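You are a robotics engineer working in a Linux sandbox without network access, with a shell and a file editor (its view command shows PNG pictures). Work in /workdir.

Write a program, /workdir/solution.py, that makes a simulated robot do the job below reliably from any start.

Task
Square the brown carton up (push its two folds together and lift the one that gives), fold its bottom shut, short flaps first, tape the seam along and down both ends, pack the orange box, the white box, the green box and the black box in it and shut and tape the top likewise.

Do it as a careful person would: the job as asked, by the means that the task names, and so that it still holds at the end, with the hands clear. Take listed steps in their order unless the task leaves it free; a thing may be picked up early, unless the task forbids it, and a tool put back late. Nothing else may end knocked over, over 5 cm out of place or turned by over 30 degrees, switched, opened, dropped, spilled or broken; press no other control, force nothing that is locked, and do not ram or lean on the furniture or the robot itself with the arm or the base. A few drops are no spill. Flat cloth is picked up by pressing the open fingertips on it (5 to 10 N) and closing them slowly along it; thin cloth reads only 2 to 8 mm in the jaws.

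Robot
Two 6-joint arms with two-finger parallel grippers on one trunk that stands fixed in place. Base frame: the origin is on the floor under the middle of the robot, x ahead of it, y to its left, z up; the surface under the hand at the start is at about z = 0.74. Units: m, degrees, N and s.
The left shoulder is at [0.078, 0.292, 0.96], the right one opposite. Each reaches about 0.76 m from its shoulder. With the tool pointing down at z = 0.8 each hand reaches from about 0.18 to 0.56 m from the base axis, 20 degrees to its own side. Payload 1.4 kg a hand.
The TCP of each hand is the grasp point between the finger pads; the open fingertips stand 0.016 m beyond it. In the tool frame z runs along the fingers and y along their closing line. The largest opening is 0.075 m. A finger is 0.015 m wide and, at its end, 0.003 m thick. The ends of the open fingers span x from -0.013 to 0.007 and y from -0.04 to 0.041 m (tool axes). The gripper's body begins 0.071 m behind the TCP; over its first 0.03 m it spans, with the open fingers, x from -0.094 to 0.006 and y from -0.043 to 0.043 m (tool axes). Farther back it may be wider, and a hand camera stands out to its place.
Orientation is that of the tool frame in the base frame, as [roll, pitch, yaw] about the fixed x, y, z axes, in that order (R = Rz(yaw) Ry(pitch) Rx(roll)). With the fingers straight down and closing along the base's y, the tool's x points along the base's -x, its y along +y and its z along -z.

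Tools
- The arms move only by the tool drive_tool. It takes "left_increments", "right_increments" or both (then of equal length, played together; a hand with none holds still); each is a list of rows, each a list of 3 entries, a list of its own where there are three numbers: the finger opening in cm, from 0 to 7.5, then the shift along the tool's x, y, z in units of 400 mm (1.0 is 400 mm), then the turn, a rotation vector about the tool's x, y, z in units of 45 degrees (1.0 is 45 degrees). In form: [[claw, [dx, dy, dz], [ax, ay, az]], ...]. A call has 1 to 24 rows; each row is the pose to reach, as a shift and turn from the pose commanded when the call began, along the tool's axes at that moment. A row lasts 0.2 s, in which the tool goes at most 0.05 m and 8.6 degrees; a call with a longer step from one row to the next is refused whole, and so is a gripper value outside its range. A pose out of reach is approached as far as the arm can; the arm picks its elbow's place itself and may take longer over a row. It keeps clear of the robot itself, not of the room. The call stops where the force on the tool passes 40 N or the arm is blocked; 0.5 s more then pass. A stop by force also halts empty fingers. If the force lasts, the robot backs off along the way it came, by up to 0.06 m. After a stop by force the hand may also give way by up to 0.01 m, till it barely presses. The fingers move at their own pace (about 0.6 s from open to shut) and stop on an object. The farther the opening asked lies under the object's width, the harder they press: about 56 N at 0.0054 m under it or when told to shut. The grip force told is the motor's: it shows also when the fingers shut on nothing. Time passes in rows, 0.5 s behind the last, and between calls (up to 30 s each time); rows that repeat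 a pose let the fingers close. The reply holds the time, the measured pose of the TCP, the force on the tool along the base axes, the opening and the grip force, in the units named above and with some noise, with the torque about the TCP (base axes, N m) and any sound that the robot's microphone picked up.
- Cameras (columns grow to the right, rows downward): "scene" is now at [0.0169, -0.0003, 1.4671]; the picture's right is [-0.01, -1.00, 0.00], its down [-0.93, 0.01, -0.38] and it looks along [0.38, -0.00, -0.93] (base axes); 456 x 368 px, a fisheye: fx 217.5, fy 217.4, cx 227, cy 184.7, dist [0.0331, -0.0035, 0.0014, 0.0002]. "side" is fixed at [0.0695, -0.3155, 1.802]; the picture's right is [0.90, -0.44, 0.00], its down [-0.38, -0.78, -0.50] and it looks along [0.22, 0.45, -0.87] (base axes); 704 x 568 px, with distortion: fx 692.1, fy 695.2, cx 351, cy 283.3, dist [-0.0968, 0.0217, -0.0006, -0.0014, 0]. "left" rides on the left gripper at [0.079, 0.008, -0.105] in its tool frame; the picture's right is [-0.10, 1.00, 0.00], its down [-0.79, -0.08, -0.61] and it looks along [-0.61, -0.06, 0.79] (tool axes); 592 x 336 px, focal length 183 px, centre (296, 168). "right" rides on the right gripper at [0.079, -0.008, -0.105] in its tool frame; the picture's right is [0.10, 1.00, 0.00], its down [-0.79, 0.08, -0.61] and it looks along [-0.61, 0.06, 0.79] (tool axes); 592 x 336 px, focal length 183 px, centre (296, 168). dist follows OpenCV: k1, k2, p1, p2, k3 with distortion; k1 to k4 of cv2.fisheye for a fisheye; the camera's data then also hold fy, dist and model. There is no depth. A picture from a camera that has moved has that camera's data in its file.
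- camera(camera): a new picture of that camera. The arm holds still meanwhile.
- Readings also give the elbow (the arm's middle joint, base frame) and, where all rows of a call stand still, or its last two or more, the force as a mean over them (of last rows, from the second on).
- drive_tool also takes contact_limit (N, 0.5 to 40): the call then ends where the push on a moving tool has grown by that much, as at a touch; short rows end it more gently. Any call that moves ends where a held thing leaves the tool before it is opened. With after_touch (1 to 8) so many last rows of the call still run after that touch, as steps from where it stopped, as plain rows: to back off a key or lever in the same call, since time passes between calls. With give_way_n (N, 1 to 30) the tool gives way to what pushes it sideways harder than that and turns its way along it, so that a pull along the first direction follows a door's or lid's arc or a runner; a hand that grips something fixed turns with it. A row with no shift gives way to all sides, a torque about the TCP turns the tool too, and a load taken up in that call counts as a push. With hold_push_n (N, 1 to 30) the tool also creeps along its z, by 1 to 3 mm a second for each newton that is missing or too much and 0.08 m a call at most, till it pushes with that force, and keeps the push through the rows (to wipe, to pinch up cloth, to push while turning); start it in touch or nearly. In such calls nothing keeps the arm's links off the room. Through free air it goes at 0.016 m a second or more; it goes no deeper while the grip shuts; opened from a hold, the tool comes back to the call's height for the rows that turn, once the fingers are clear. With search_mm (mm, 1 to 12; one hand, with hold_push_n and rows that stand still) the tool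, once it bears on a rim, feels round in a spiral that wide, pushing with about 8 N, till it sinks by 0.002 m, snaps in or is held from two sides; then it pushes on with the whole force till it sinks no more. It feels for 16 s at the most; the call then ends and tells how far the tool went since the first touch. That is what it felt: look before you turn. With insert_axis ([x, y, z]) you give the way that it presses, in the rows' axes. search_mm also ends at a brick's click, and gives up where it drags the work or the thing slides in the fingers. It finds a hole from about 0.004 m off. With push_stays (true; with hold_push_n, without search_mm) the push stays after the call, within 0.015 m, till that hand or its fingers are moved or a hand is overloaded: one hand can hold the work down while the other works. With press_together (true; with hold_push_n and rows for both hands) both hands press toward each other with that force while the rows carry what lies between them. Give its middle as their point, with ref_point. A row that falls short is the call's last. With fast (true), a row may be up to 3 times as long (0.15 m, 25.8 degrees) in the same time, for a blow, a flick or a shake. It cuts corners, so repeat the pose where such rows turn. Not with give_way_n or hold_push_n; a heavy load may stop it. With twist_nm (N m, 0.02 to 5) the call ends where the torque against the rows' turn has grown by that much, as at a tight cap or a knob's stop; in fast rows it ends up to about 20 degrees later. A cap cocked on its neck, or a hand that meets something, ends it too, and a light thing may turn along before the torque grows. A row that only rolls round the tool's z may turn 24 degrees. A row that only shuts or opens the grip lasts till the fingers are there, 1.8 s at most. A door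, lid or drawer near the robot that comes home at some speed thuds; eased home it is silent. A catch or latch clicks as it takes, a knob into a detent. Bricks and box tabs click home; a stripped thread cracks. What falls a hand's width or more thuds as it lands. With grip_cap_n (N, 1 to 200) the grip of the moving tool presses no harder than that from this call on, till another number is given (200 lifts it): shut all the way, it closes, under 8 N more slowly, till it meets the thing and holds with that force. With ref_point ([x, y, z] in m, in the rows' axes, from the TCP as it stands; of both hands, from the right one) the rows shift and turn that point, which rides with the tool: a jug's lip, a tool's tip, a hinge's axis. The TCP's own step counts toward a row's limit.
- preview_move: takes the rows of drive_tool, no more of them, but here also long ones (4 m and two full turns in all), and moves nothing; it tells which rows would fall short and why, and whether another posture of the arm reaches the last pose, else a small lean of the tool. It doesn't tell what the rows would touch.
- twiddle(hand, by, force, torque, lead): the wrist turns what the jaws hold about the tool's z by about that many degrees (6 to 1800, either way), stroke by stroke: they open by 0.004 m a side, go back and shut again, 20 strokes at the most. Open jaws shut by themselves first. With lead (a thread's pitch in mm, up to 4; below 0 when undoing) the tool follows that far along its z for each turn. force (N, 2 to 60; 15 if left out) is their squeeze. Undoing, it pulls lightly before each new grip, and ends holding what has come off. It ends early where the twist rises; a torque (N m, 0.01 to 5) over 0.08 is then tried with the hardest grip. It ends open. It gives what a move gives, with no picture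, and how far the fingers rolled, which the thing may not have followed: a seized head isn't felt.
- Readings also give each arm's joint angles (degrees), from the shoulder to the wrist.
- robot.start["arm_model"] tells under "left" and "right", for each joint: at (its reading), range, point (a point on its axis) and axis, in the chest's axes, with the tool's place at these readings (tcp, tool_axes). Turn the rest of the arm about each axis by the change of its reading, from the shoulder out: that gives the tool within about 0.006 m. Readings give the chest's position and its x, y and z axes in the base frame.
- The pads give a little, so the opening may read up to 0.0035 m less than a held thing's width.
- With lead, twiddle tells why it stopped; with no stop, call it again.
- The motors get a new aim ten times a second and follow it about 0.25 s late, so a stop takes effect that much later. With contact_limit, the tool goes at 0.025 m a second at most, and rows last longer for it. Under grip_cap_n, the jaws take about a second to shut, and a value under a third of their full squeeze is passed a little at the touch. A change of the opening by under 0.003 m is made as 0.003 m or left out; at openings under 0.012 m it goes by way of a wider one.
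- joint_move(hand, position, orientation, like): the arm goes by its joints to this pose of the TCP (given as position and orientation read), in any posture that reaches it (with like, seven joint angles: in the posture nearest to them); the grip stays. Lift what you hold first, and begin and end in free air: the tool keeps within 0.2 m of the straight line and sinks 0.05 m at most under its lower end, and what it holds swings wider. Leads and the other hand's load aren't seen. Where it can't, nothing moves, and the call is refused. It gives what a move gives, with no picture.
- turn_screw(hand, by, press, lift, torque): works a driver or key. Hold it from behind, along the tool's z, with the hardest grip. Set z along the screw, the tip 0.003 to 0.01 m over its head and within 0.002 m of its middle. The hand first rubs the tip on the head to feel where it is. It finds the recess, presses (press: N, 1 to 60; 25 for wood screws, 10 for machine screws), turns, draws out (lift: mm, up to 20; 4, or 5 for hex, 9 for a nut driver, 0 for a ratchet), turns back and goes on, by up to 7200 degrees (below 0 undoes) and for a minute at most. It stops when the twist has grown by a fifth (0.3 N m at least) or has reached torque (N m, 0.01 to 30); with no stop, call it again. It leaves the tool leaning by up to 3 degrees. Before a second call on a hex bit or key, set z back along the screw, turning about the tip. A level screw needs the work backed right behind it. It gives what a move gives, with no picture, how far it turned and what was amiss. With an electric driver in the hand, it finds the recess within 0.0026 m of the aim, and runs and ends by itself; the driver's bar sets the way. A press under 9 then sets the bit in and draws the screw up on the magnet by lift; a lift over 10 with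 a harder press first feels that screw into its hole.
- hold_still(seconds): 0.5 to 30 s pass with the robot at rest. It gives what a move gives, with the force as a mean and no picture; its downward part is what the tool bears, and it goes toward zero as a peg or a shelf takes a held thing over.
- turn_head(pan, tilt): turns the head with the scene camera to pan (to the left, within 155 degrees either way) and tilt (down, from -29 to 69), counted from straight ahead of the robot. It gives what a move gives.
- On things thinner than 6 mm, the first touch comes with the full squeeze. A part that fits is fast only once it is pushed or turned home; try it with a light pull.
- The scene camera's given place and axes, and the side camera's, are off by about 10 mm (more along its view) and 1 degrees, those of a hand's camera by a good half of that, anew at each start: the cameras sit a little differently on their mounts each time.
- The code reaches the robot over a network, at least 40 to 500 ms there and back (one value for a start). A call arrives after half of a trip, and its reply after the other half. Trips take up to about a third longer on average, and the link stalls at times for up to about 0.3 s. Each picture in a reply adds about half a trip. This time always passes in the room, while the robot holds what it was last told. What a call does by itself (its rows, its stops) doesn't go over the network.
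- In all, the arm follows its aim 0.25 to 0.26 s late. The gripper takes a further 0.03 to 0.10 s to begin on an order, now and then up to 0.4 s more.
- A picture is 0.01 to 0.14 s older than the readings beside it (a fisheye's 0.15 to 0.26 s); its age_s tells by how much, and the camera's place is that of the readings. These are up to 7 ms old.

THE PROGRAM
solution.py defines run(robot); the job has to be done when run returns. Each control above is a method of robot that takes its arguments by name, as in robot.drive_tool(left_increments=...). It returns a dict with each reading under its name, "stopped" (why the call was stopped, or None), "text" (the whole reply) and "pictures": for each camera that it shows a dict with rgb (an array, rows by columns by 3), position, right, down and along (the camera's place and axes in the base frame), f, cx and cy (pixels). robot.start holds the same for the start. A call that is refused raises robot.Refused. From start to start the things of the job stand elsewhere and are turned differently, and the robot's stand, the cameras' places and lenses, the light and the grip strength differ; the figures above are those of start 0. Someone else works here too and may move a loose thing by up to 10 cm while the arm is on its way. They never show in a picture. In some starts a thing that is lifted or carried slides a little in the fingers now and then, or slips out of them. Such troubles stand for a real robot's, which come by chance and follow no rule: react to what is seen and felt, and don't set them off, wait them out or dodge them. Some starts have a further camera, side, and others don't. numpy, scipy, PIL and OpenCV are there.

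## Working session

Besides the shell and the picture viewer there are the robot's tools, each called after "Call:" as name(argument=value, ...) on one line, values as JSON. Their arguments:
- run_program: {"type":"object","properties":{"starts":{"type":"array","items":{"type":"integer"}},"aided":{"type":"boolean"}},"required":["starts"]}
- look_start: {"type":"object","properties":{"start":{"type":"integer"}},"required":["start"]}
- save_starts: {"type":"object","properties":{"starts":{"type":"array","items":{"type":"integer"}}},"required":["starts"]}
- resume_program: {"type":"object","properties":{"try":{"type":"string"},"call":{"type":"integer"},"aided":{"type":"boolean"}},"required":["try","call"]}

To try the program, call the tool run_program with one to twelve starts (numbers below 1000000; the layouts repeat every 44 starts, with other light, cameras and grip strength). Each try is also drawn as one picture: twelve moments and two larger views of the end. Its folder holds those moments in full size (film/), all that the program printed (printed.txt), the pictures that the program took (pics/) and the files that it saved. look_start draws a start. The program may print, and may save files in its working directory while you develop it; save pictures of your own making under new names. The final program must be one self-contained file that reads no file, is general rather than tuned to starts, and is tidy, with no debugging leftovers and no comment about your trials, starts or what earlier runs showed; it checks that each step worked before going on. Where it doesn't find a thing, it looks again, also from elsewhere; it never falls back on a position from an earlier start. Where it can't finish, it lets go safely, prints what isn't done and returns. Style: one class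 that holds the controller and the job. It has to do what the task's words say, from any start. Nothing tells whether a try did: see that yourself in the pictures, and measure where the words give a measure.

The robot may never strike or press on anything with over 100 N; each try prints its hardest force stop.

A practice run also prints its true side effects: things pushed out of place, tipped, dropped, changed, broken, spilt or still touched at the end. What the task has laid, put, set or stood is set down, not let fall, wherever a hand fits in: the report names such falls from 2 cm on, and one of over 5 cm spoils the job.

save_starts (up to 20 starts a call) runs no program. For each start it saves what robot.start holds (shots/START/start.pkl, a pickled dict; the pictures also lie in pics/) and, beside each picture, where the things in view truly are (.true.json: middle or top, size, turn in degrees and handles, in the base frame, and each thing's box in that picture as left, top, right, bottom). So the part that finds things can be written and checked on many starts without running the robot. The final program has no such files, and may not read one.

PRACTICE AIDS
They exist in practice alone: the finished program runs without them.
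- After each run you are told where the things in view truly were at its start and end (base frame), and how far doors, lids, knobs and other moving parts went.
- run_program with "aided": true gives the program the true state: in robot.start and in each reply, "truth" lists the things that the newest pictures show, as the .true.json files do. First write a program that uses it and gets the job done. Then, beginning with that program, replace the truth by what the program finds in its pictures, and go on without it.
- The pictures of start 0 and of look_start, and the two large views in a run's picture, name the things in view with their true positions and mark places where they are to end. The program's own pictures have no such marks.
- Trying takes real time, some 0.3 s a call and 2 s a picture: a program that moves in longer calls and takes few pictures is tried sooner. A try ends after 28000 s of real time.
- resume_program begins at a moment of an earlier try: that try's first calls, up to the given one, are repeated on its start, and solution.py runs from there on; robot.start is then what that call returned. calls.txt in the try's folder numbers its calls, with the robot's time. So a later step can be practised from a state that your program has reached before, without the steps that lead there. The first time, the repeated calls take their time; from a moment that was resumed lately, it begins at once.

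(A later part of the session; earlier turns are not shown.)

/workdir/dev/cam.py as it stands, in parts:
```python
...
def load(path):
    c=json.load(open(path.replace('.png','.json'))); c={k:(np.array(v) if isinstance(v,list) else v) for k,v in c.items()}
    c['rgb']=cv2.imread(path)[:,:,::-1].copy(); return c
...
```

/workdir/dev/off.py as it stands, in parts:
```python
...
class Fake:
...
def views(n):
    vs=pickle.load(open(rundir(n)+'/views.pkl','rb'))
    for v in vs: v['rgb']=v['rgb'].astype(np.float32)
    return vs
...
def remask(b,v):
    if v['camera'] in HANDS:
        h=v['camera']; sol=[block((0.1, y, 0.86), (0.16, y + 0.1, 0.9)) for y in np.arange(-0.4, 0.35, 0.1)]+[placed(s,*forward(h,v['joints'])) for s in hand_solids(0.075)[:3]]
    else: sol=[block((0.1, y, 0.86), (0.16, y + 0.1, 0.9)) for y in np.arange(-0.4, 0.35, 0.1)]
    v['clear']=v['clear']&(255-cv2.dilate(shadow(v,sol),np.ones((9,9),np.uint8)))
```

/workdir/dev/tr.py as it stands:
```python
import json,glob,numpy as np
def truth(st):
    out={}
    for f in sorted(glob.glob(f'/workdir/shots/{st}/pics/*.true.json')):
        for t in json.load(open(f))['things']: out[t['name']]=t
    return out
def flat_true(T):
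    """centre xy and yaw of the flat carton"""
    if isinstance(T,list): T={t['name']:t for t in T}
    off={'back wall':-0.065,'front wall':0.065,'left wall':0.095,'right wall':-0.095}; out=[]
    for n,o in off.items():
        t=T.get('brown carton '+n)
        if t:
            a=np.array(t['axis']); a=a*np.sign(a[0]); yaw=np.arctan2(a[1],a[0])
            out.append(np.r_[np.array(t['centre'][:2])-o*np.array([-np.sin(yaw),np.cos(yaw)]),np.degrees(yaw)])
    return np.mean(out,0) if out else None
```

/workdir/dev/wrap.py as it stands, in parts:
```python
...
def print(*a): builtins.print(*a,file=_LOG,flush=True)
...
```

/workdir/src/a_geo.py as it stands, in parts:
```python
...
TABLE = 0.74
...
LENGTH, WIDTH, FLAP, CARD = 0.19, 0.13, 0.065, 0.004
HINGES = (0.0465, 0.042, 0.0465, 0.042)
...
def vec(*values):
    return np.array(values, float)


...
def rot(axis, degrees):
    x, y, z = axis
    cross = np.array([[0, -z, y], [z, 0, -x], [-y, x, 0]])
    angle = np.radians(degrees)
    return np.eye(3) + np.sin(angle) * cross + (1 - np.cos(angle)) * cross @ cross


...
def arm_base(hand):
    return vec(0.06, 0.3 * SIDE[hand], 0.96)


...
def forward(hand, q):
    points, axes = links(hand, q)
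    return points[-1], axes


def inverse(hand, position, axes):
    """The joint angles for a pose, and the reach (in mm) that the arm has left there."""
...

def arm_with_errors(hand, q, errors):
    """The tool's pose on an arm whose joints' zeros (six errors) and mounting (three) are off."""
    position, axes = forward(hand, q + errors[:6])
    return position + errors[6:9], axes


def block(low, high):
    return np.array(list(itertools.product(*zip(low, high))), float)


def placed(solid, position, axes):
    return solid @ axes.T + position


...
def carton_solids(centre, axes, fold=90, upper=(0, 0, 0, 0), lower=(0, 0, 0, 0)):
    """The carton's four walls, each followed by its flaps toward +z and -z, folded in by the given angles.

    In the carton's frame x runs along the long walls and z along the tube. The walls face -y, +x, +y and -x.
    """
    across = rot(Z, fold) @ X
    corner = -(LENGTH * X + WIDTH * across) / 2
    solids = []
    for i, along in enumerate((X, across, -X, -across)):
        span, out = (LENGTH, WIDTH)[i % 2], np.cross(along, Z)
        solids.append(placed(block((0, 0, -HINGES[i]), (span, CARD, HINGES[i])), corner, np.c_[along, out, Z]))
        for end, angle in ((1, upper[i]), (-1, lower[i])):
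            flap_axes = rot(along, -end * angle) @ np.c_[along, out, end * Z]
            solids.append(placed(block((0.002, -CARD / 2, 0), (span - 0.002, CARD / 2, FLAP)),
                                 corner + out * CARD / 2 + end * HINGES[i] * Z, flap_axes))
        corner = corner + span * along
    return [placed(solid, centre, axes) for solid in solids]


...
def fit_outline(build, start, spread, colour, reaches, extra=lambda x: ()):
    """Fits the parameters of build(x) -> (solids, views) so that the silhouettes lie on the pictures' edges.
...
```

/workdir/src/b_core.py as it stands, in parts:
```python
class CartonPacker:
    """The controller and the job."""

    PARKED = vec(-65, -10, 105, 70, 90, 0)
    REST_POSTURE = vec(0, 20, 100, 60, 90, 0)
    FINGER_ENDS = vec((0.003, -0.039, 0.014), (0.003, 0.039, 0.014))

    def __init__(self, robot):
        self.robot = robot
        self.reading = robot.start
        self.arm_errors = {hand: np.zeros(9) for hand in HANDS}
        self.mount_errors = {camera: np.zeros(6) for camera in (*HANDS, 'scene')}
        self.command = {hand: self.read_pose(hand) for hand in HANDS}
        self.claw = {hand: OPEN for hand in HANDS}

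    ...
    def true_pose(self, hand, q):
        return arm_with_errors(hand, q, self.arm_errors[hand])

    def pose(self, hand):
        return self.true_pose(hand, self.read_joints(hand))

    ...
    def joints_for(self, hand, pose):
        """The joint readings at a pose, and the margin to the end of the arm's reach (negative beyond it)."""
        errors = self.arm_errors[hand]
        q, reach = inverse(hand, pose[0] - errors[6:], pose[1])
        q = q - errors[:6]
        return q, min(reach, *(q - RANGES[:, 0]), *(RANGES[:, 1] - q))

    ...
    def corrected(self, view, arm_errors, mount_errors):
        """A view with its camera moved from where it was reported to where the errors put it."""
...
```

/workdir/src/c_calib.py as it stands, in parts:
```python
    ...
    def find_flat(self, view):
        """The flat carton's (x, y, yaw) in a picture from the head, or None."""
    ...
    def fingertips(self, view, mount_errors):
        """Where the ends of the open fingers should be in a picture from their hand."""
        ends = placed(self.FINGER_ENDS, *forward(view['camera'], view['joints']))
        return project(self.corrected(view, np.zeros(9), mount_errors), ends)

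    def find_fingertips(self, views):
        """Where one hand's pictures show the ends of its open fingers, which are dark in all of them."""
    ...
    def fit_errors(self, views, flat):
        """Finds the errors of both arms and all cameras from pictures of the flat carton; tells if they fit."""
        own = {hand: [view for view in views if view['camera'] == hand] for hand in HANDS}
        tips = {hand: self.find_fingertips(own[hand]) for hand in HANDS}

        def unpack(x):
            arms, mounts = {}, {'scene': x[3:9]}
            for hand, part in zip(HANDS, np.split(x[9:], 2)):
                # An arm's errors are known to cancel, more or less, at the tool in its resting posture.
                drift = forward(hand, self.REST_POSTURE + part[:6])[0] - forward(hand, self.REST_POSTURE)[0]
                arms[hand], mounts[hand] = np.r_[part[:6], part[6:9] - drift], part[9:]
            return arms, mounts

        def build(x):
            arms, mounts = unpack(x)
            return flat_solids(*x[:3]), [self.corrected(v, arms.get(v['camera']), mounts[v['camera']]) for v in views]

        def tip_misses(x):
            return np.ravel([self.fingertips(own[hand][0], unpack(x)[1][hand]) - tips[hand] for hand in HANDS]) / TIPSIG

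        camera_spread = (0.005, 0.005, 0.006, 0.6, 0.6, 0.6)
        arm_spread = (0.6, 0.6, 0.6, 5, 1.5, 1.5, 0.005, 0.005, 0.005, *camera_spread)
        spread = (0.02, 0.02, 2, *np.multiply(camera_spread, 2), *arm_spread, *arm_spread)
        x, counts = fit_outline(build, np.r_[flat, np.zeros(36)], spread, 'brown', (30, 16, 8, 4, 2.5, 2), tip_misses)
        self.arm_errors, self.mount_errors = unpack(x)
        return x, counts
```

View /workdir/v/a.png

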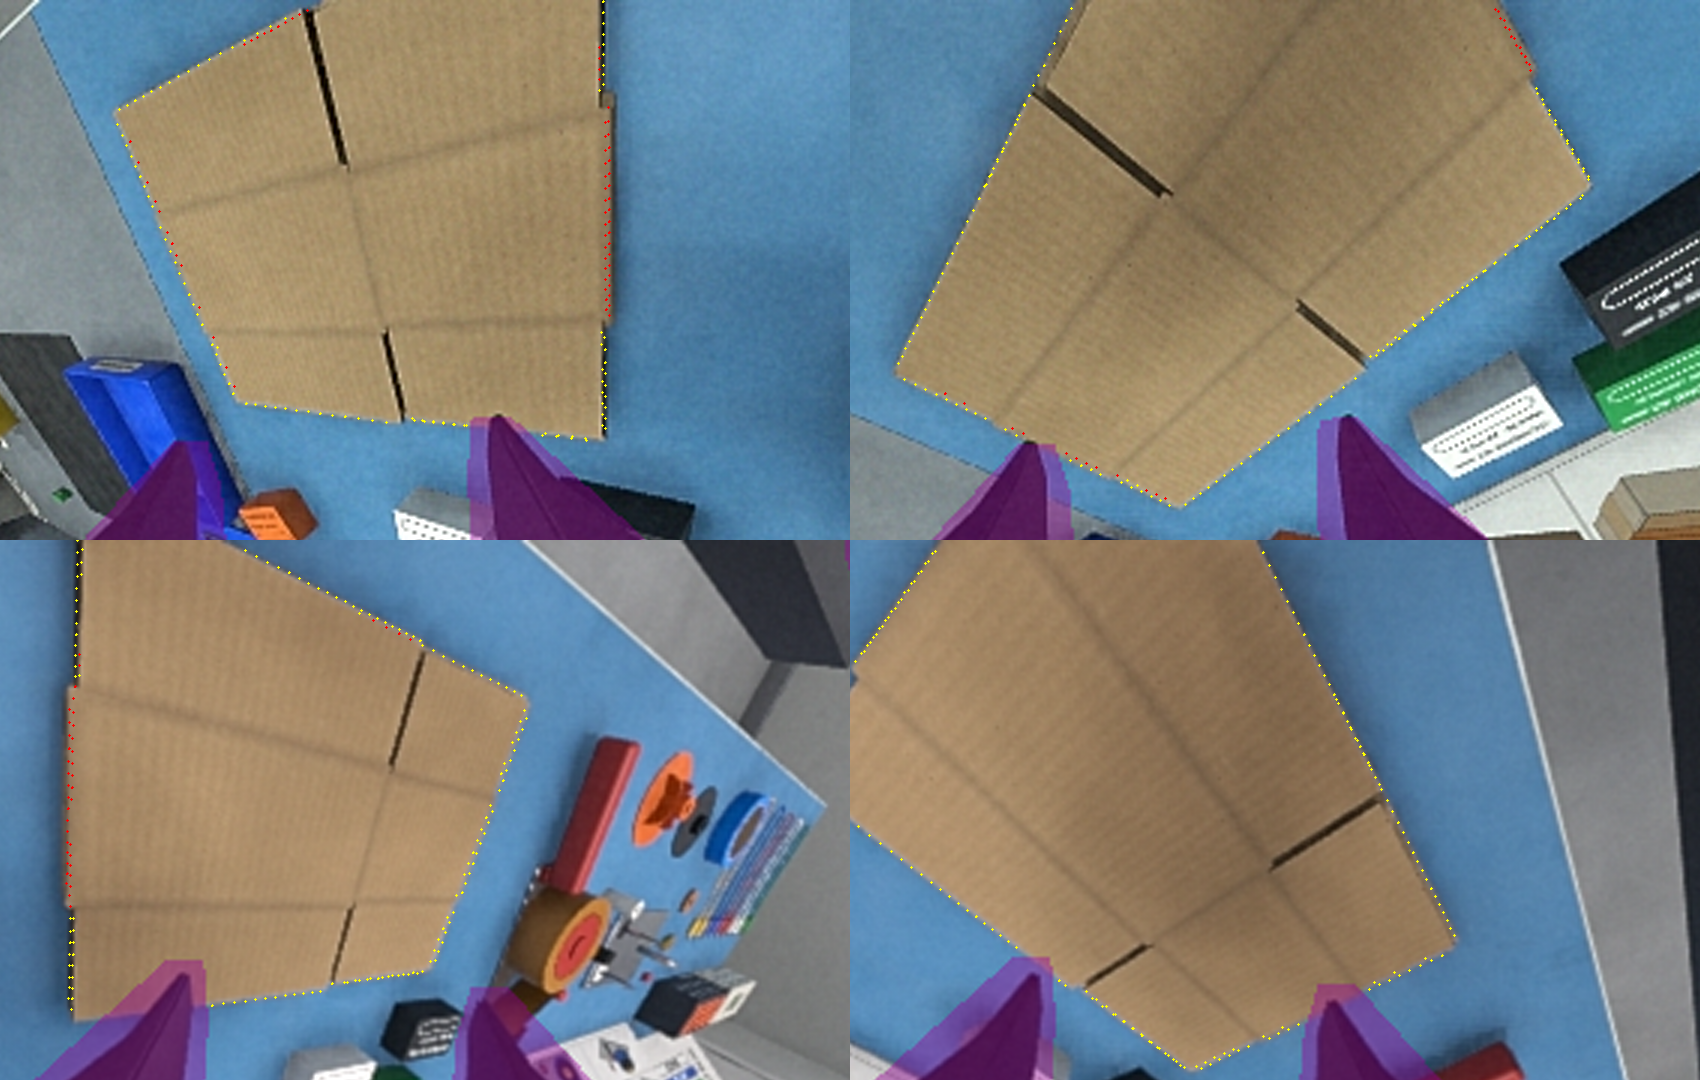

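```bash
cd /workdir; cat > /tmp/t.py <<'E'
exec(open('dev/off.py').read())
def flat2(x,y,yaw,g):
    # g: wall ext long, short; flap inset long, short; flap len long, short
    across = rot(Z, 2) @ X
    corner = -(LENGTH * X + WIDTH * across) / 2
    solids = []
    for i, along in enumerate((X, across, -X, -across)):
        span, out = (LENGTH, WIDTH)[i % 2], np.cross(along, Z)
        solids.append(placed(block((-g[i%2], 0, -HINGES[i]), (span+g[i%2], CARD, HINGES[i])), corner, np.c_[along, out, Z]))
        for end in (1,-1):
            solids.append(placed(block((g[2+i%2], -CARD / 2, 0), (span - g[2+i%2], CARD / 2, FLAP+g[4+i%2])), corner + out * CARD / 2 + end * HINGES[i] * Z, np.c_[along, out, end * Z]))
        corner = corner + span * along
    return [placed(s, vec(x, y, TABLE + 0.0062), rot(Z, yaw) @ np.c_[-Y, Z, -X]) for s in solids]
for st in (1,26,0):
  views_=views((34,st)); self=b=CartonPacker(Fake(st))
  for v in views_: remask(b,v)
  f=b.find_flat(views_[0]); ft=flat_true(truth(st)); print(st,ft)
  own = {hand: [view for view in views_ if view['camera'] == hand] for hand in HANDS}
  tips = {hand: self.find_fingertips(own[hand]) for hand in HANDS}
  def unpack(x):
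      arms, mounts = {}, {'scene': x[3:9]}
      for hand, part in zip(HANDS, np.split(x[9:39], 2)):
          drift = forward(hand, self.REST_POSTURE + part[:6])[0] - forward(hand, self.REST_POSTURE)[0]
          arms[hand], mounts[hand] = np.r_[part[:6], part[6:9] - drift], part[9:]
      return arms, mounts
  def lens(v,x):
      k=('left','right','scene').index(v['camera']); s=1+x[45+k]
      return dict(v,f=v['f']*s,fy=v.get('fy',v['f'])*s)
  def build(x):
      arms, mounts = unpack(x)
      return flat2(*x[:3],x[39:45]), [lens(self.corrected(v, arms.get(v['camera']), mounts[v['camera']]),x) for v in views_]
  def tipm(x): return np.ravel([self.fingertips(lens(own[hand][0],x), unpack(x)[1][hand]) - tips[hand] for hand in HANDS])
  cs = (0.005, 0.005, 0.006, 0.6, 0.6, 0.6); asp = (0.6, 0.6, 0.6, 5, 1.5, 1.5, 0.005, 0.005, 0.005, *cs)
  for fs in (1e-6,0.03):
    spread = (0.02, 0.02, 2, *np.multiply(cs, 2), *asp, *asp,*[0.002]*6,fs,fs,fs)
    x,c=fit_outline(build,np.r_[f,np.zeros(36),0.002,0.002,0.002,0.002,0,0,0,0,0],spread,'brown',(30,16,8,4,2.5,2,2),lambda x:tipm(x)/100)
    b.arm_errors,b.mount_errors=unpack(x)
    print(' flat',x[:3]-ft,(c[:,1]/c[:,0]).round(2),'\n   geo',(x[39:45]*1000).round(1),'f',x[45:],'tips',tipm(x).round(1))
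    for h in HANDS: print('  ',h,b.arm_errors[h][:6].round(2),(b.arm_errors[h][6:]*1000).round(1),(b.mount_errors[h]*[1e3,1e3,1e3,1,1,1]).round(1))
E
python3 /tmp/t.py
```

```text
1 [  0.3119  -0.0303 -17.5256]
 flat [ 0.0037  0.0024 -0.012 ] [0.97 0.9  0.84 0.94 0.93 0.97 0.96 0.85 0.88 0.97 0.94 0.96] 
   geo [ 1.4  2.4  2.9  1.7 -0.1  2.1] f [ 0.  0. -0.] tips [ 1.5  3.5 -3.1  3.5 -1.6  1.2 -1.1  1.5]
   left [-1.01  0.06  0.21  4.99 -0.15 -1.79] [22.6 -2.8 -3. ] [-2.4  1.  10.4 -0.1  0.3  0.8]
   right [-0.73 -0.04 -0.04 -5.06 -0.88  1.28] [-19.3  -2.9   0.1] [ 1.1  0.6 -3.8 -0.  -0.2 -0. ]
 flat [0.0021 0.0024 0.1132] [0.96 0.92 0.84 0.91 0.99 0.96 0.95 0.91 0.91 0.98 0.92 0.96] 
   geo [2.  1.9 2.3 2.1 0.  2.1] f [ 0.0039 -0.0025 -0.0181] tips [ 3.1  3.1 -3.2  3.3 -2.2  0.8 -1.7  1.2]
   left [-0.86  0.24  0.45  4.58 -0.14 -1.57] [22.1 -2.5 -1.6] [-3.   1.3  7.9 -0.1  0.3  0.7]
   right [-0.62  0.13 -0.1  -5.06 -0.88  1.27] [-19.8  -2.9   0.5] [ 1.8  0.9 -3.4 -0.  -0.3 -0.1]
26 [0.3736 0.014  0.5729]
 flat [ 0.0009  0.001  -0.3167] [0.94 0.81 0.85 0.94 0.94 0.94 0.89 0.8  0.96 0.87 0.97 0.94 0.96 0.93 0.99 0.94] 
   geo [ 2.3  1.3  1.9  2.7 -0.3  1.8] f [ 0.  0. -0.] tips [ 3.1  1.5 -1.6  0.3 -0.9  3.2 -1.9  2.8]
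   left [-1.27  0.1   0.78 -0.93 -2.12 -2.92] [ 1.6 -0.8  0.5] [-0.3  2.7  1.  -1.   0.   0.7]
   right [-1.07 -0.08  0.51  1.51 -1.94 -1.71] [ 7.9 -0.4 -1.3] [ 1.5  0.5 -3.4  0.1  0.2 -0.3]
 flat [ 0.0004  0.0011 -0.4204] [0.94 0.92 0.84 0.9  0.91 0.96 0.96 0.85 0.95 0.87 0.99 1.   0.97 0.95 0.92 0.95] 
   geo [ 2.   1.8  2.1  2.4 -0.3  1.8] f [ 0.0174  0.0065 -0.0117] tips [ 3.7  1.6 -1.6  0.3 -0.1  3.  -1.6  2.4]
   left [-1.2   0.09  1.05 -1.2  -2.14 -3.  ] [ 1.3 -0.5  2.3] [-0.7  3.3 -2.2 -0.8  0.1  0.7]
   right [-1.   -0.19  0.45  1.6  -1.95 -1.56] [ 7.7 -0.9 -2.1] [ 0.9  1.1 -5.3  0.2  0.3 -0.2]
0 [ 0.2634  0.0993 10.4077]
 flat [-0.0014 -0.0023 -0.4174] [0.97 0.92 0.76 0.65 0.94 0.88 0.87 0.84 0.89 0.89 0.87 0.88 0.97] 
   geo [2.  2.6 2.1 1.8 0.8 1.2] f [ 0. -0. -0.] tips [ 2.7  2.5  1.5  2.7  2.  -0.4 -2.6 -0.8]
   left [-0.32 -0.03  0.31  1.19 -0.04 -0.11] [5.3 1.1 0.7] [-5.1 -7.2 11.4  0.   0.3  0.5]
   right [-0.27  0.08  0.54  1.14 -0.55 -1.85] [ 6.6 -2.4 -1.6] [ 0.2  1.2 -2.4  0.2  0.4 -0.2]
 flat [-0.0015 -0.0022 -0.4693] [0.97 0.92 0.74 0.69 0.93 0.9  0.87 0.85 0.91 0.93 0.88 0.88 0.97] 
   geo [2.  2.9 2.2 1.5 0.8 1.2] f [ 0.0107 -0.0089 -0.0038] tips [ 2.6  2.1  0.8  2.3  1.7 -0.1 -2.5 -0.4]
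   left [-0.33  0.04  0.23  1.21 -0.05 -0.12] [5.  1.2 1. ] [-4.8 -6.5  9.4  0.2  0.3  0.5]
   right [-0.27  0.14  0.51  1.13 -0.55 -1.86] [ 6.4 -2.6 -1.7] [ 0.3  0.4 -0.7  0.1  0.4 -0.2]
```

```bash
cd /workdir; python3 - <<'E'
s=open('src/a_geo.py').read()
s=s.replace("block((0, 0, -HINGES[i]), (span, CARD, HINGES[i]))","block((-0.002, 0, -HINGES[i]), (span + 0.002, CARD, HINGES[i]))")
s=s.replace("""        solids.append(placed(block((-0.002, 0, -HINGES[i]), (span + 0.002, CARD, HINGES[i])), corner, np.c_[along, out, Z]))
""","""        wall = block((-CARD / 2, 0, -HINGES[i]), (span + CARD / 2, CARD, HINGES[i]))
        flap = block((CARD / 2, -CARD / 2, 0), (span - CARD / 2, CARD / 2, FLAP + i % 2 * CARD / 2))
        solids.append(placed(wall, corner, np.c_[along, out, Z]))
""")
s=s.replace("""            solids.append(placed(block((0.002, -CARD / 2, 0), (span - 0.002, CARD / 2, FLAP)),
                                 corner + out * CARD / 2 + end * HINGES[i] * Z, flap_axes))
""","""            solids.append(placed(flap, corner + out * CARD / 2 + end * HINGES[i] * Z, flap_axes))
""")
open('src/a_geo.py','w').write(s)
s=open('src/b_core.py').read()
s=s.replace("vec((0.003, -0.039, 0.014), (0.003, 0.039, 0.014))","vec((0.004, -0.04, 0.015), (0.004, 0.04, 0.015))")
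open('src/b_core.py','w').write(s)
E
cat > /tmp/t.py <<'E'
exec(open('dev/off.py').read())
from scipy.optimize import least_squares
D=pickle.load(open('runs/033_start1/data.pkl','rb'))
def check(b):
  for h in HANDS:
    d=[x for x in D if x['h']==h]
    P=[b.true_pose(h,np.delete(x['q'],2)) for x in d]; B=np.array([x['box']['centre'] for x in d])
    o=np.mean([(c-p)@R for (p,R),c in zip(P,B)],0); e=np.array([p+R@o-c for (p,R),c in zip(P,B)])*1000
    print('     check',h,'box in tool',(o*1000).round(1),'mean',e.mean(0).round(1),'sd',e.std(0).round(1),'max',np.abs(e).max(0).round(1))
for st in (1,26,0):
  vs=views((34,st)); b=CartonPacker(Fake(st))
  if st==1: check(b)
  for v in vs: remask(b,v)
  f=b.find_flat(vs[0]); ft=flat_true(truth(st))
  for TIPSIG in (100,0.6):
    x,c=b.fit_errors(vs,f); print(st,' flat',x[:3]-ft,(c[:,1]/c[:,0]).round(2))
    for h in HANDS:
        own=[v for v in vs if v['camera']==h]
        print('  ',h,b.arm_errors[h][:6].round(2),(b.arm_errors[h][6:]*1000).round(1),(b.mount_errors[h]*[1e3,1e3,1e3,1,1,1]).round(1),(b.find_fingertips(own)-b.fingertips(own[0],b.mount_errors[h])).ravel().round(1))
    if st==1: check(b)
E
python3 /tmp/t.py
```

```text
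     check left box in tool [ 1.4  7.3 12.2] mean [-3.7 -7.9  4.5] sd [5.3 3.9 6.1] max [14.9 16.  18.1]
     check right box in tool [0.6 6.6 6.7] mean [ 4.5 -4.6 -1.8] sd [5.  4.7 7.3] max [16.2 12.4 13.9]
1  flat [0.0027 0.0023 0.1381] [0.96 0.9  0.85 0.9  0.99 0.98 0.94 0.9  0.93 0.97 0.93 0.96]
   left [-0.91  0.28  0.49  4.5  -0.16 -1.56] [22.5 -2.5 -1.3] [-2.7  1.   8.8 -0.2  0.3  0.7] [-1.3 -1.5  2.  -1.5]
   right [-0.61  0.13 -0.1  -5.07 -0.88  1.24] [-19.4  -3.1   0.5] [ 1.6  1.  -3.9  0.  -0.3 -0.1] [3.1 1.  0.3 0.5]
     check left box in tool [ 0.9 -1.6  4.2] mean [3.8 1.9 0.2] sd [1.6 1.9 1.7] max [6.8 6.3 3.2]
     check right box in tool [ 2.2  1.3 13.7] mean [ 3.4 -1.6  0.3] sd [2.  2.3 3.1] max [7.3 7.4 6.5]
1  flat [0.0028 0.0008 0.197 ] [0.96 0.91 0.86 0.94 0.99 0.97 0.87 0.88 0.93 0.92 0.95 0.96]
   left [-0.89 -0.24  0.67  4.47 -0.29 -1.55] [22.4 -1.9 -2.6] [-3.3  2.6 11.3  0.3  0.4  0.6] [-0.7 -0.3  0.6 -0.2]
   right [-0.67  0.27 -0.3  -4.85 -0.77  1.34] [-19.   -2.4  -0.6] [-0.4 -0.  -5.9 -0.3  0.  -0.1] [ 1.   0.4 -0.4 -0.1]
     check left box in tool [ 0.7 -1.4  5.4] mean [3.5 1.8 0.4] sd [1.6 1.8 1.5] max [6.3 5.8 3.4]
     check right box in tool [ 2.3  1.7 12.4] mean [ 3.7 -1.8  0. ] sd [2.1 2.6 3.2] max [7.4 8.4 6.2]
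26  flat [ 0.0009  0.0011 -0.409 ] [0.96 0.88 0.87 0.97 0.92 0.97 0.88 0.8  0.87 0.9  0.98 0.98 0.97 0.92 0.97 0.95]
   left [-1.31  0.16  0.85 -0.97 -2.13 -3.01] [ 1.8 -1.2  1.5] [-1.3  2.6  0.8 -1.   0.1  0.8] [-2.7 -0.1 -0.4  1.6]
   right [-1.01 -0.15  0.41  1.62 -1.94 -1.57] [ 8.1 -0.7 -2.4] [ 0.9  1.1 -4.7  0.1  0.3 -0.2] [ 1.1 -0.9  0.4 -0.5]
26  flat [ 0.0014  0.0001 -0.4504] [0.94 0.88 0.87 0.85 0.92 0.94 0.93 0.78 0.86 0.89 0.99 0.96 0.96 0.91 0.95 0.95]
   left [-1.29 -0.19  0.89 -0.92 -2.17 -3.49] [ 1.3 -0.9  0.8] [-0.2  2.1  2.8 -0.9  0.2  0.3] [-0.6 -0.4  0.2  0.5]
   right [-1.06 -0.13  0.37  1.68 -1.94 -1.33] [ 8.6 -1.1 -2.7] [-0.1  1.8 -5.2  0.2  0.5 -0.3] [ 0.3 -0.1  0.  -0.1]
0  flat [-0.0013 -0.0019 -0.3305] [0.97 0.81 0.71 0.7  0.97 0.83 0.96 0.82 0.93 0.88 0.89 0.86 0.97]
   left [-0.34 -0.    0.46  1.03  0.   -0.07] [5.3 1.5 1.7] [-5.6 -6.2 11.8  0.2  0.3  0.5] [-1.7  0.3 -3.6  0.4]
   right [-0.26 -0.08  0.58  1.16 -0.55 -1.86] [ 6.8 -2.9 -1.6] [-0.1 -0.7  0.1  0.2  0.4 -0.1] [-0.3  0.5  0.1  0.5]
0  flat [-0.0018 -0.0012 -0.3016] [0.97 0.81 0.71 0.6  0.92 0.87 0.89 0.81 0.92 0.87 0.89 0.85 0.97]
   left [-0.27  0.01  0.59  0.98  0.05  0.21] [5.9 1.4 1.3] [-2.9 -6.7 10.3 -0.  -0.1  0.5] [ 0.1  0.  -0.4  0.1]
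   right [-0.18 -0.11  0.59  1.13 -0.55 -1.82] [ 6.7 -2.8 -1.4] [-0.  -1.2  0.5  0.1  0.4 -0.1] [-0.1  0.   0.1  0.1]
```

```bash
cd /workdir; python3 dev/fith2.py 033 | cut -c1-230
```

```text
left [4.64 3.63 6.03 1.61 1.81] 1ty=12.7
left [3.26 3.72 4.44 1.46 1.39] 1ty=10.7 c4=1.8
left [3.31 2.75 2.06 1.46 1.14] 1ty=6.3 c4=3.8 1tx=9.9
left [0.76 1.33 0.75 0.4  0.52] 1ty=1.6 c4=1.0 1tx=18.3 4ry=4.4
left [0.81 0.93 0.71 0.37 0.47] 1ty=0.2 c4=0.3 1tx=19.8 4ry=4.1 c3=0.1
left [0.77 0.87 0.72 0.37 0.46] 1ty=1.6 c4=0.1 1tx=20.5 4ry=4.1 c3=0.1 5ty=-1.9
left [0.77 0.84 0.68 0.36 0.46] 1ty=1.2 c4=0.1 1tx=21.5 4ry=4.0 c3=0.2 5ty=-1.9 2tx=-1.4
left [0.66 0.83 0.62 0.37 0.45] 1ty=0.6 c4=0.1 1tx=21.9 4ry=4.3 c3=0.1 5ty=-1.5 2tx=-2.5 1tz=-2.4
left [0.57 0.83 0.54 0.36 0.43] 1ty=0.3 c4=0.0 1tx=21.8 4ry=4.5 c3=0.1 5ty=-1.4 2tx=-2.1 1tz=-4.2 1ry=-0.4
left [0.55 0.82 0.48 0.36 0.43] 1ty=0.3 c4=0.1 1tx=21.6 4ry=4.5 c3=0.1 5ty=-1.4 2tx=-2.4 1tz=-4.1 1ry=-0.7 2ry=0.4
left [0.52 0.76 0.41 0.37 0.43] 1ty=0.7 c4=0.1 1tx=20.8 4ry=4.5 c3=0.0 5ty=-1.3 2tx=-1.6 1tz=-5.2 1ry=-1.6 2ry=1.4 1rx=-0.6
left [0.5  0.75 0.41 0.38 0.41] 1ty=1.0 c4=0.2 1tx=21.1 4ry=4.5 c3=0.0 5ty=-0.9 2tx=-2.1 1tz=-5.1 1ry=-1.5 2ry=1.4 1rx=-0.6 g5=-0.2
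right [4.61 2.45 6.7  1.7  2.02] sin1=2.5
right [4.55 2.88 5.7  1.53 1.59] sin1=2.6 c4=-1.3
right [4.58 2.72 3.8  1.2  1.11] sin1=1.4 c4=-3.0 1tx=-10.3
right [1.02 1.29 2.82 0.48 0.5 ] sin1=-0.3 c4=0.3 1tx=-22.7 4ry=-5.0
right [0.99 1.36 1.77 0.49 0.54] sin1=-0.3 c4=-0.2 1tx=-23.5 4ry=-5.2 1rx=-0.8
right [0.87 1.12 0.9  0.56 0.48] sin1=-0.1 c4=-0.4 1tx=-22.0 4ry=-5.1 1rx=-1.3 cos5=-1.8
right [0.77 1.03 0.71 0.53 0.52] sin1=-0.2 c4=0.0 1tx=-22.6 4ry=-5.2 1rx=-1.4 cos5=-1.2 1ry=-0.4
right [0.77 0.93 0.6  0.48 0.53] sin1=-0.1 c4=0.1 1tx=-22.7 4ry=-5.2 1rx=-0.4 cos5=-0.8 1ry=-1.9 2ry=1.8
right [0.74 0.94 0.49 0.48 0.51] sin1=-0.0 c4=0.3 1tx=-21.5 4ry=-5.4 1rx=-0.4 cos5=-0.8 1ry=-1.7 2ry=1.7 4tz=-1.6
right [0.74 0.92 0.5  0.44 0.45] sin1=-0.1 c4=0.2 1tx=-21.3 4ry=-5.4 1rx=-0.6 cos5=-0.5 1ry=-1.5 2ry=1.4 4tz=-1.8 5rx=-0.3
right [0.66 0.92 0.52 0.4  0.41] sin1=-0.3 c4=0.3 1tx=-22.3 4ry=-5.5 1rx=-0.5 cos5=-0.2 1ry=-1.7 2ry=1.5 4tz=-1.1 5rx=-0.7 1ty=-1.5
right [0.64 0.86 0.55 0.35 0.39] sin1=-0.3 c4=0.1 1tx=-22.8 4ry=-5.5 1rx=-0.3 cos5=0.7 1ry=-1.9 2ry=1.9 4tz=-0.1 5rx=-1.0 1ty=-2.6 5tz=-3.6
```

```bash
cd /workdir; python3 - <<'E'
s=open('src/a_geo.py').read()
a=s.index("def arm_with_errors"); b=s.index("def block(")
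s=s[:a]+'''def arm_with_errors(hand, q, errors):
    """The tool's pose on an arm whose joints' zeros (six errors), place (three) and plumb (two) are off."""
    position, axes = forward(hand, q + errors[:6])
    plumb = rot(X, errors[9]) @ rot(Y, errors[10])
    return arm_base(hand) + plumb @ (position - arm_base(hand)) + errors[6:9], plumb @ axes


'''+s[b:]
open('src/a_geo.py','w').write(s)
s=open('src/b_core.py').read()
s=s.replace("np.zeros(9) for hand","np.zeros(11) for hand")
s=s.replace("""        q, reach = inverse(hand, pose[0] - errors[6:], pose[1])
""","""        plumb = rot(X, errors[9]) @ rot(Y, errors[10])
        q, reach = inverse(hand, (pose[0] - errors[6:9] - arm_base(hand)) @ plumb + arm_base(hand), plumb.T @ pose[1])
""")
open('src/b_core.py','w').write(s)
s=open('src/c_calib.py').read()
s=s.replace("np.zeros(9), mount_errors","np.zeros(11), mount_errors")
a=s.index("                drift = "); b=s.index("            return arms, mounts")
s=s[:a]+'''                arms[hand], mounts[hand] = part[:11].copy(), part[11:]
                arms[hand][6:9] += (forward(hand, self.REST_POSTURE)[0] + part[6:9]
                                    - arm_with_errors(hand, self.REST_POSTURE, part)[0])
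'''+s[b:]
s=s.replace("0.005, 0.005, 0.005, *camera_spread","0.005, 0.005, 0.005, 1, 1, *camera_spread").replace("np.zeros(36)","np.zeros(40)")
open('src/c_calib.py','w').write(s)
E
sed -i 's/(b.arm_errors\[h\]\[6:\]\*1000).round(1)/(b.arm_errors[h][6:]*[1e3,1e3,1e3,1,1]).round(1)/' /tmp/t.py; python3 /tmp/t.py
```

```text
     check left box in tool [ 1.4  7.3 12.2] mean [-3.7 -7.9  4.5] sd [5.3 3.9 6.1] max [14.9 16.  18.1]
     check right box in tool [0.6 6.6 6.7] mean [ 4.5 -4.6 -1.8] sd [5.  4.7 7.3] max [16.2 12.4 13.9]
1  flat [0.0028 0.0018 0.2799] [0.96 0.9  0.86 0.9  0.96 0.97 0.94 0.91 0.92 0.97 0.92 0.96]
   left [-0.56  0.61  0.27  4.57 -0.24 -1.  ] [21.2 -1.2 -4.5  0.  -0.9] [-1.5  1.   8.8 -0.1  0.2  0.4] [ 0.1 -1.3  3.4 -1.8]
   right [-0.28  0.44 -0.06 -5.22 -0.93  1.52] [-20.7  -3.8  -0.4  -0.4  -0.9] [ 0.3  0.  -4.8 -0.1 -0.2  0.1] [ 1.6 -0.  -0.6 -0.1]
     check left box in tool [ 0.1 -0.4  4.7] mean [2.9 1.1 0.4] sd [1.2 1.4 1.3] max [5.2 4.3 3.2]
     check right box in tool [ 1.   0.1 14.2] mean [ 2.1 -0.6  0.8] sd [1.5 1.6 1.7] max [5.3 3.9 3.8]
1  flat [ 0.0033 -0.0001  0.1833] [0.96 0.89 0.89 0.94 0.96 0.99 0.94 0.91 0.94 0.97 0.93 0.96]
   left [-0.59  0.22  0.46  4.53 -0.32 -1.23] [21.3 -0.3 -6.8 -0.3 -0.9] [-3.3  2.7 11.6  0.3  0.5  0.5] [-0.4 -0.   0.6 -0.1]
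   right [-0.34  0.58  0.11 -5.43 -0.88  1.66] [-20.3  -3.7  -0.1  -0.5  -1. ] [-0.3 -0.2 -6.7 -0.3 -0.1  0.1] [ 0.5  0.  -0.4 -0. ]
     check left box in tool [ 0.1 -0.8  5.6] mean [2.7 1.5 0.3] sd [1.3 1.4 1.3] max [4.7 4.7 2.6]
     check right box in tool [ 1.2  0.6 13.5] mean [ 2.3 -1.   0.4] sd [1.4 1.7 1.7] max [5.2 5.1 3.2]
26  flat [-0.0003  0.0015 -0.1533] [0.96 0.88 0.88 0.95 0.99 0.99 0.96 0.9  0.89 0.93 0.99 0.98 0.98 0.9  0.94 0.95]
   left [-0.51  0.73  0.6  -0.99 -2.23 -1.91] [-1.8  2.8 -4.   0.4 -1.7] [ 1.1  3.2  2.2 -0.8 -0.   0.4] [0.2 0.6 1.6 1.7]
   right [-0.45  0.08  0.34  1.57 -1.97 -1.26] [ 8.4 -2.9 -3.1 -0.2 -0.5] [ 0.2  1.  -4.8  0.1  0.3 -0. ] [ 0.4 -1.1 -0.2 -0.5]
26  flat [-0.0001  0.0008 -0.171 ] [0.96 0.89 0.9  0.95 0.96 0.99 0.95 0.89 0.88 0.93 1.   1.   0.98 0.91 0.96 0.95]
   left [-0.53  0.58  0.71 -1.1  -2.24 -2.45] [-1.8  2.7 -3.2  0.4 -1.6] [-0.2  2.1  2.9 -0.9  0.3  0. ] [-0.2 -0.1  0.4  0.3]
   right [-0.49  0.17  0.25  1.66 -1.97 -1.11] [ 8.4 -3.2 -3.9 -0.1 -0.5] [-0.2  1.8 -5.2  0.2  0.4 -0.2] [ 0.1 -0.2 -0.2  0.1]
0  flat [-0.001  -0.0018 -0.4329] [0.99 0.82 0.71 0.69 1.   0.88 0.91 0.82 0.9  0.89 0.87 0.86 0.99]
   left [-0.25  0.07  0.5   0.98 -0.01 -0.04] [ 5.2  1.5  1.1  0.  -0.2] [-5.5 -5.8 11.1  0.2  0.3  0.5] [-1.9  0.8 -3.1  0.9]
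   right [-0.13  0.33  0.46  1.14 -0.56 -1.59] [ 5.8 -3.5 -4.   0.2 -0.6] [-0.4 -0.3 -0.2  0.2  0.4 -0. ] [-0.9  0.8 -0.2  1. ]
0  flat [-0.0013 -0.0008 -0.3676] [0.97 0.82 0.72 0.63 0.93 0.82 0.83 0.85 0.89 0.87 0.89 0.85 0.97]
   left [-0.13  0.02  0.6   0.95 -0.01  0.32] [ 5.1  1.4  0.6  0.3 -0.4] [-3.  -6.9 10.  -0.1 -0.   0.5] [-0.   0.1 -0.3  0. ]
   right [-0.08  0.16  0.54  1.08 -0.55 -1.65] [ 6.4 -3.1 -2.9  0.2 -0.4] [ 0.  -1.2  0.3  0.1  0.4 -0.1] [-0.2 -0.   0.1  0.2]
```

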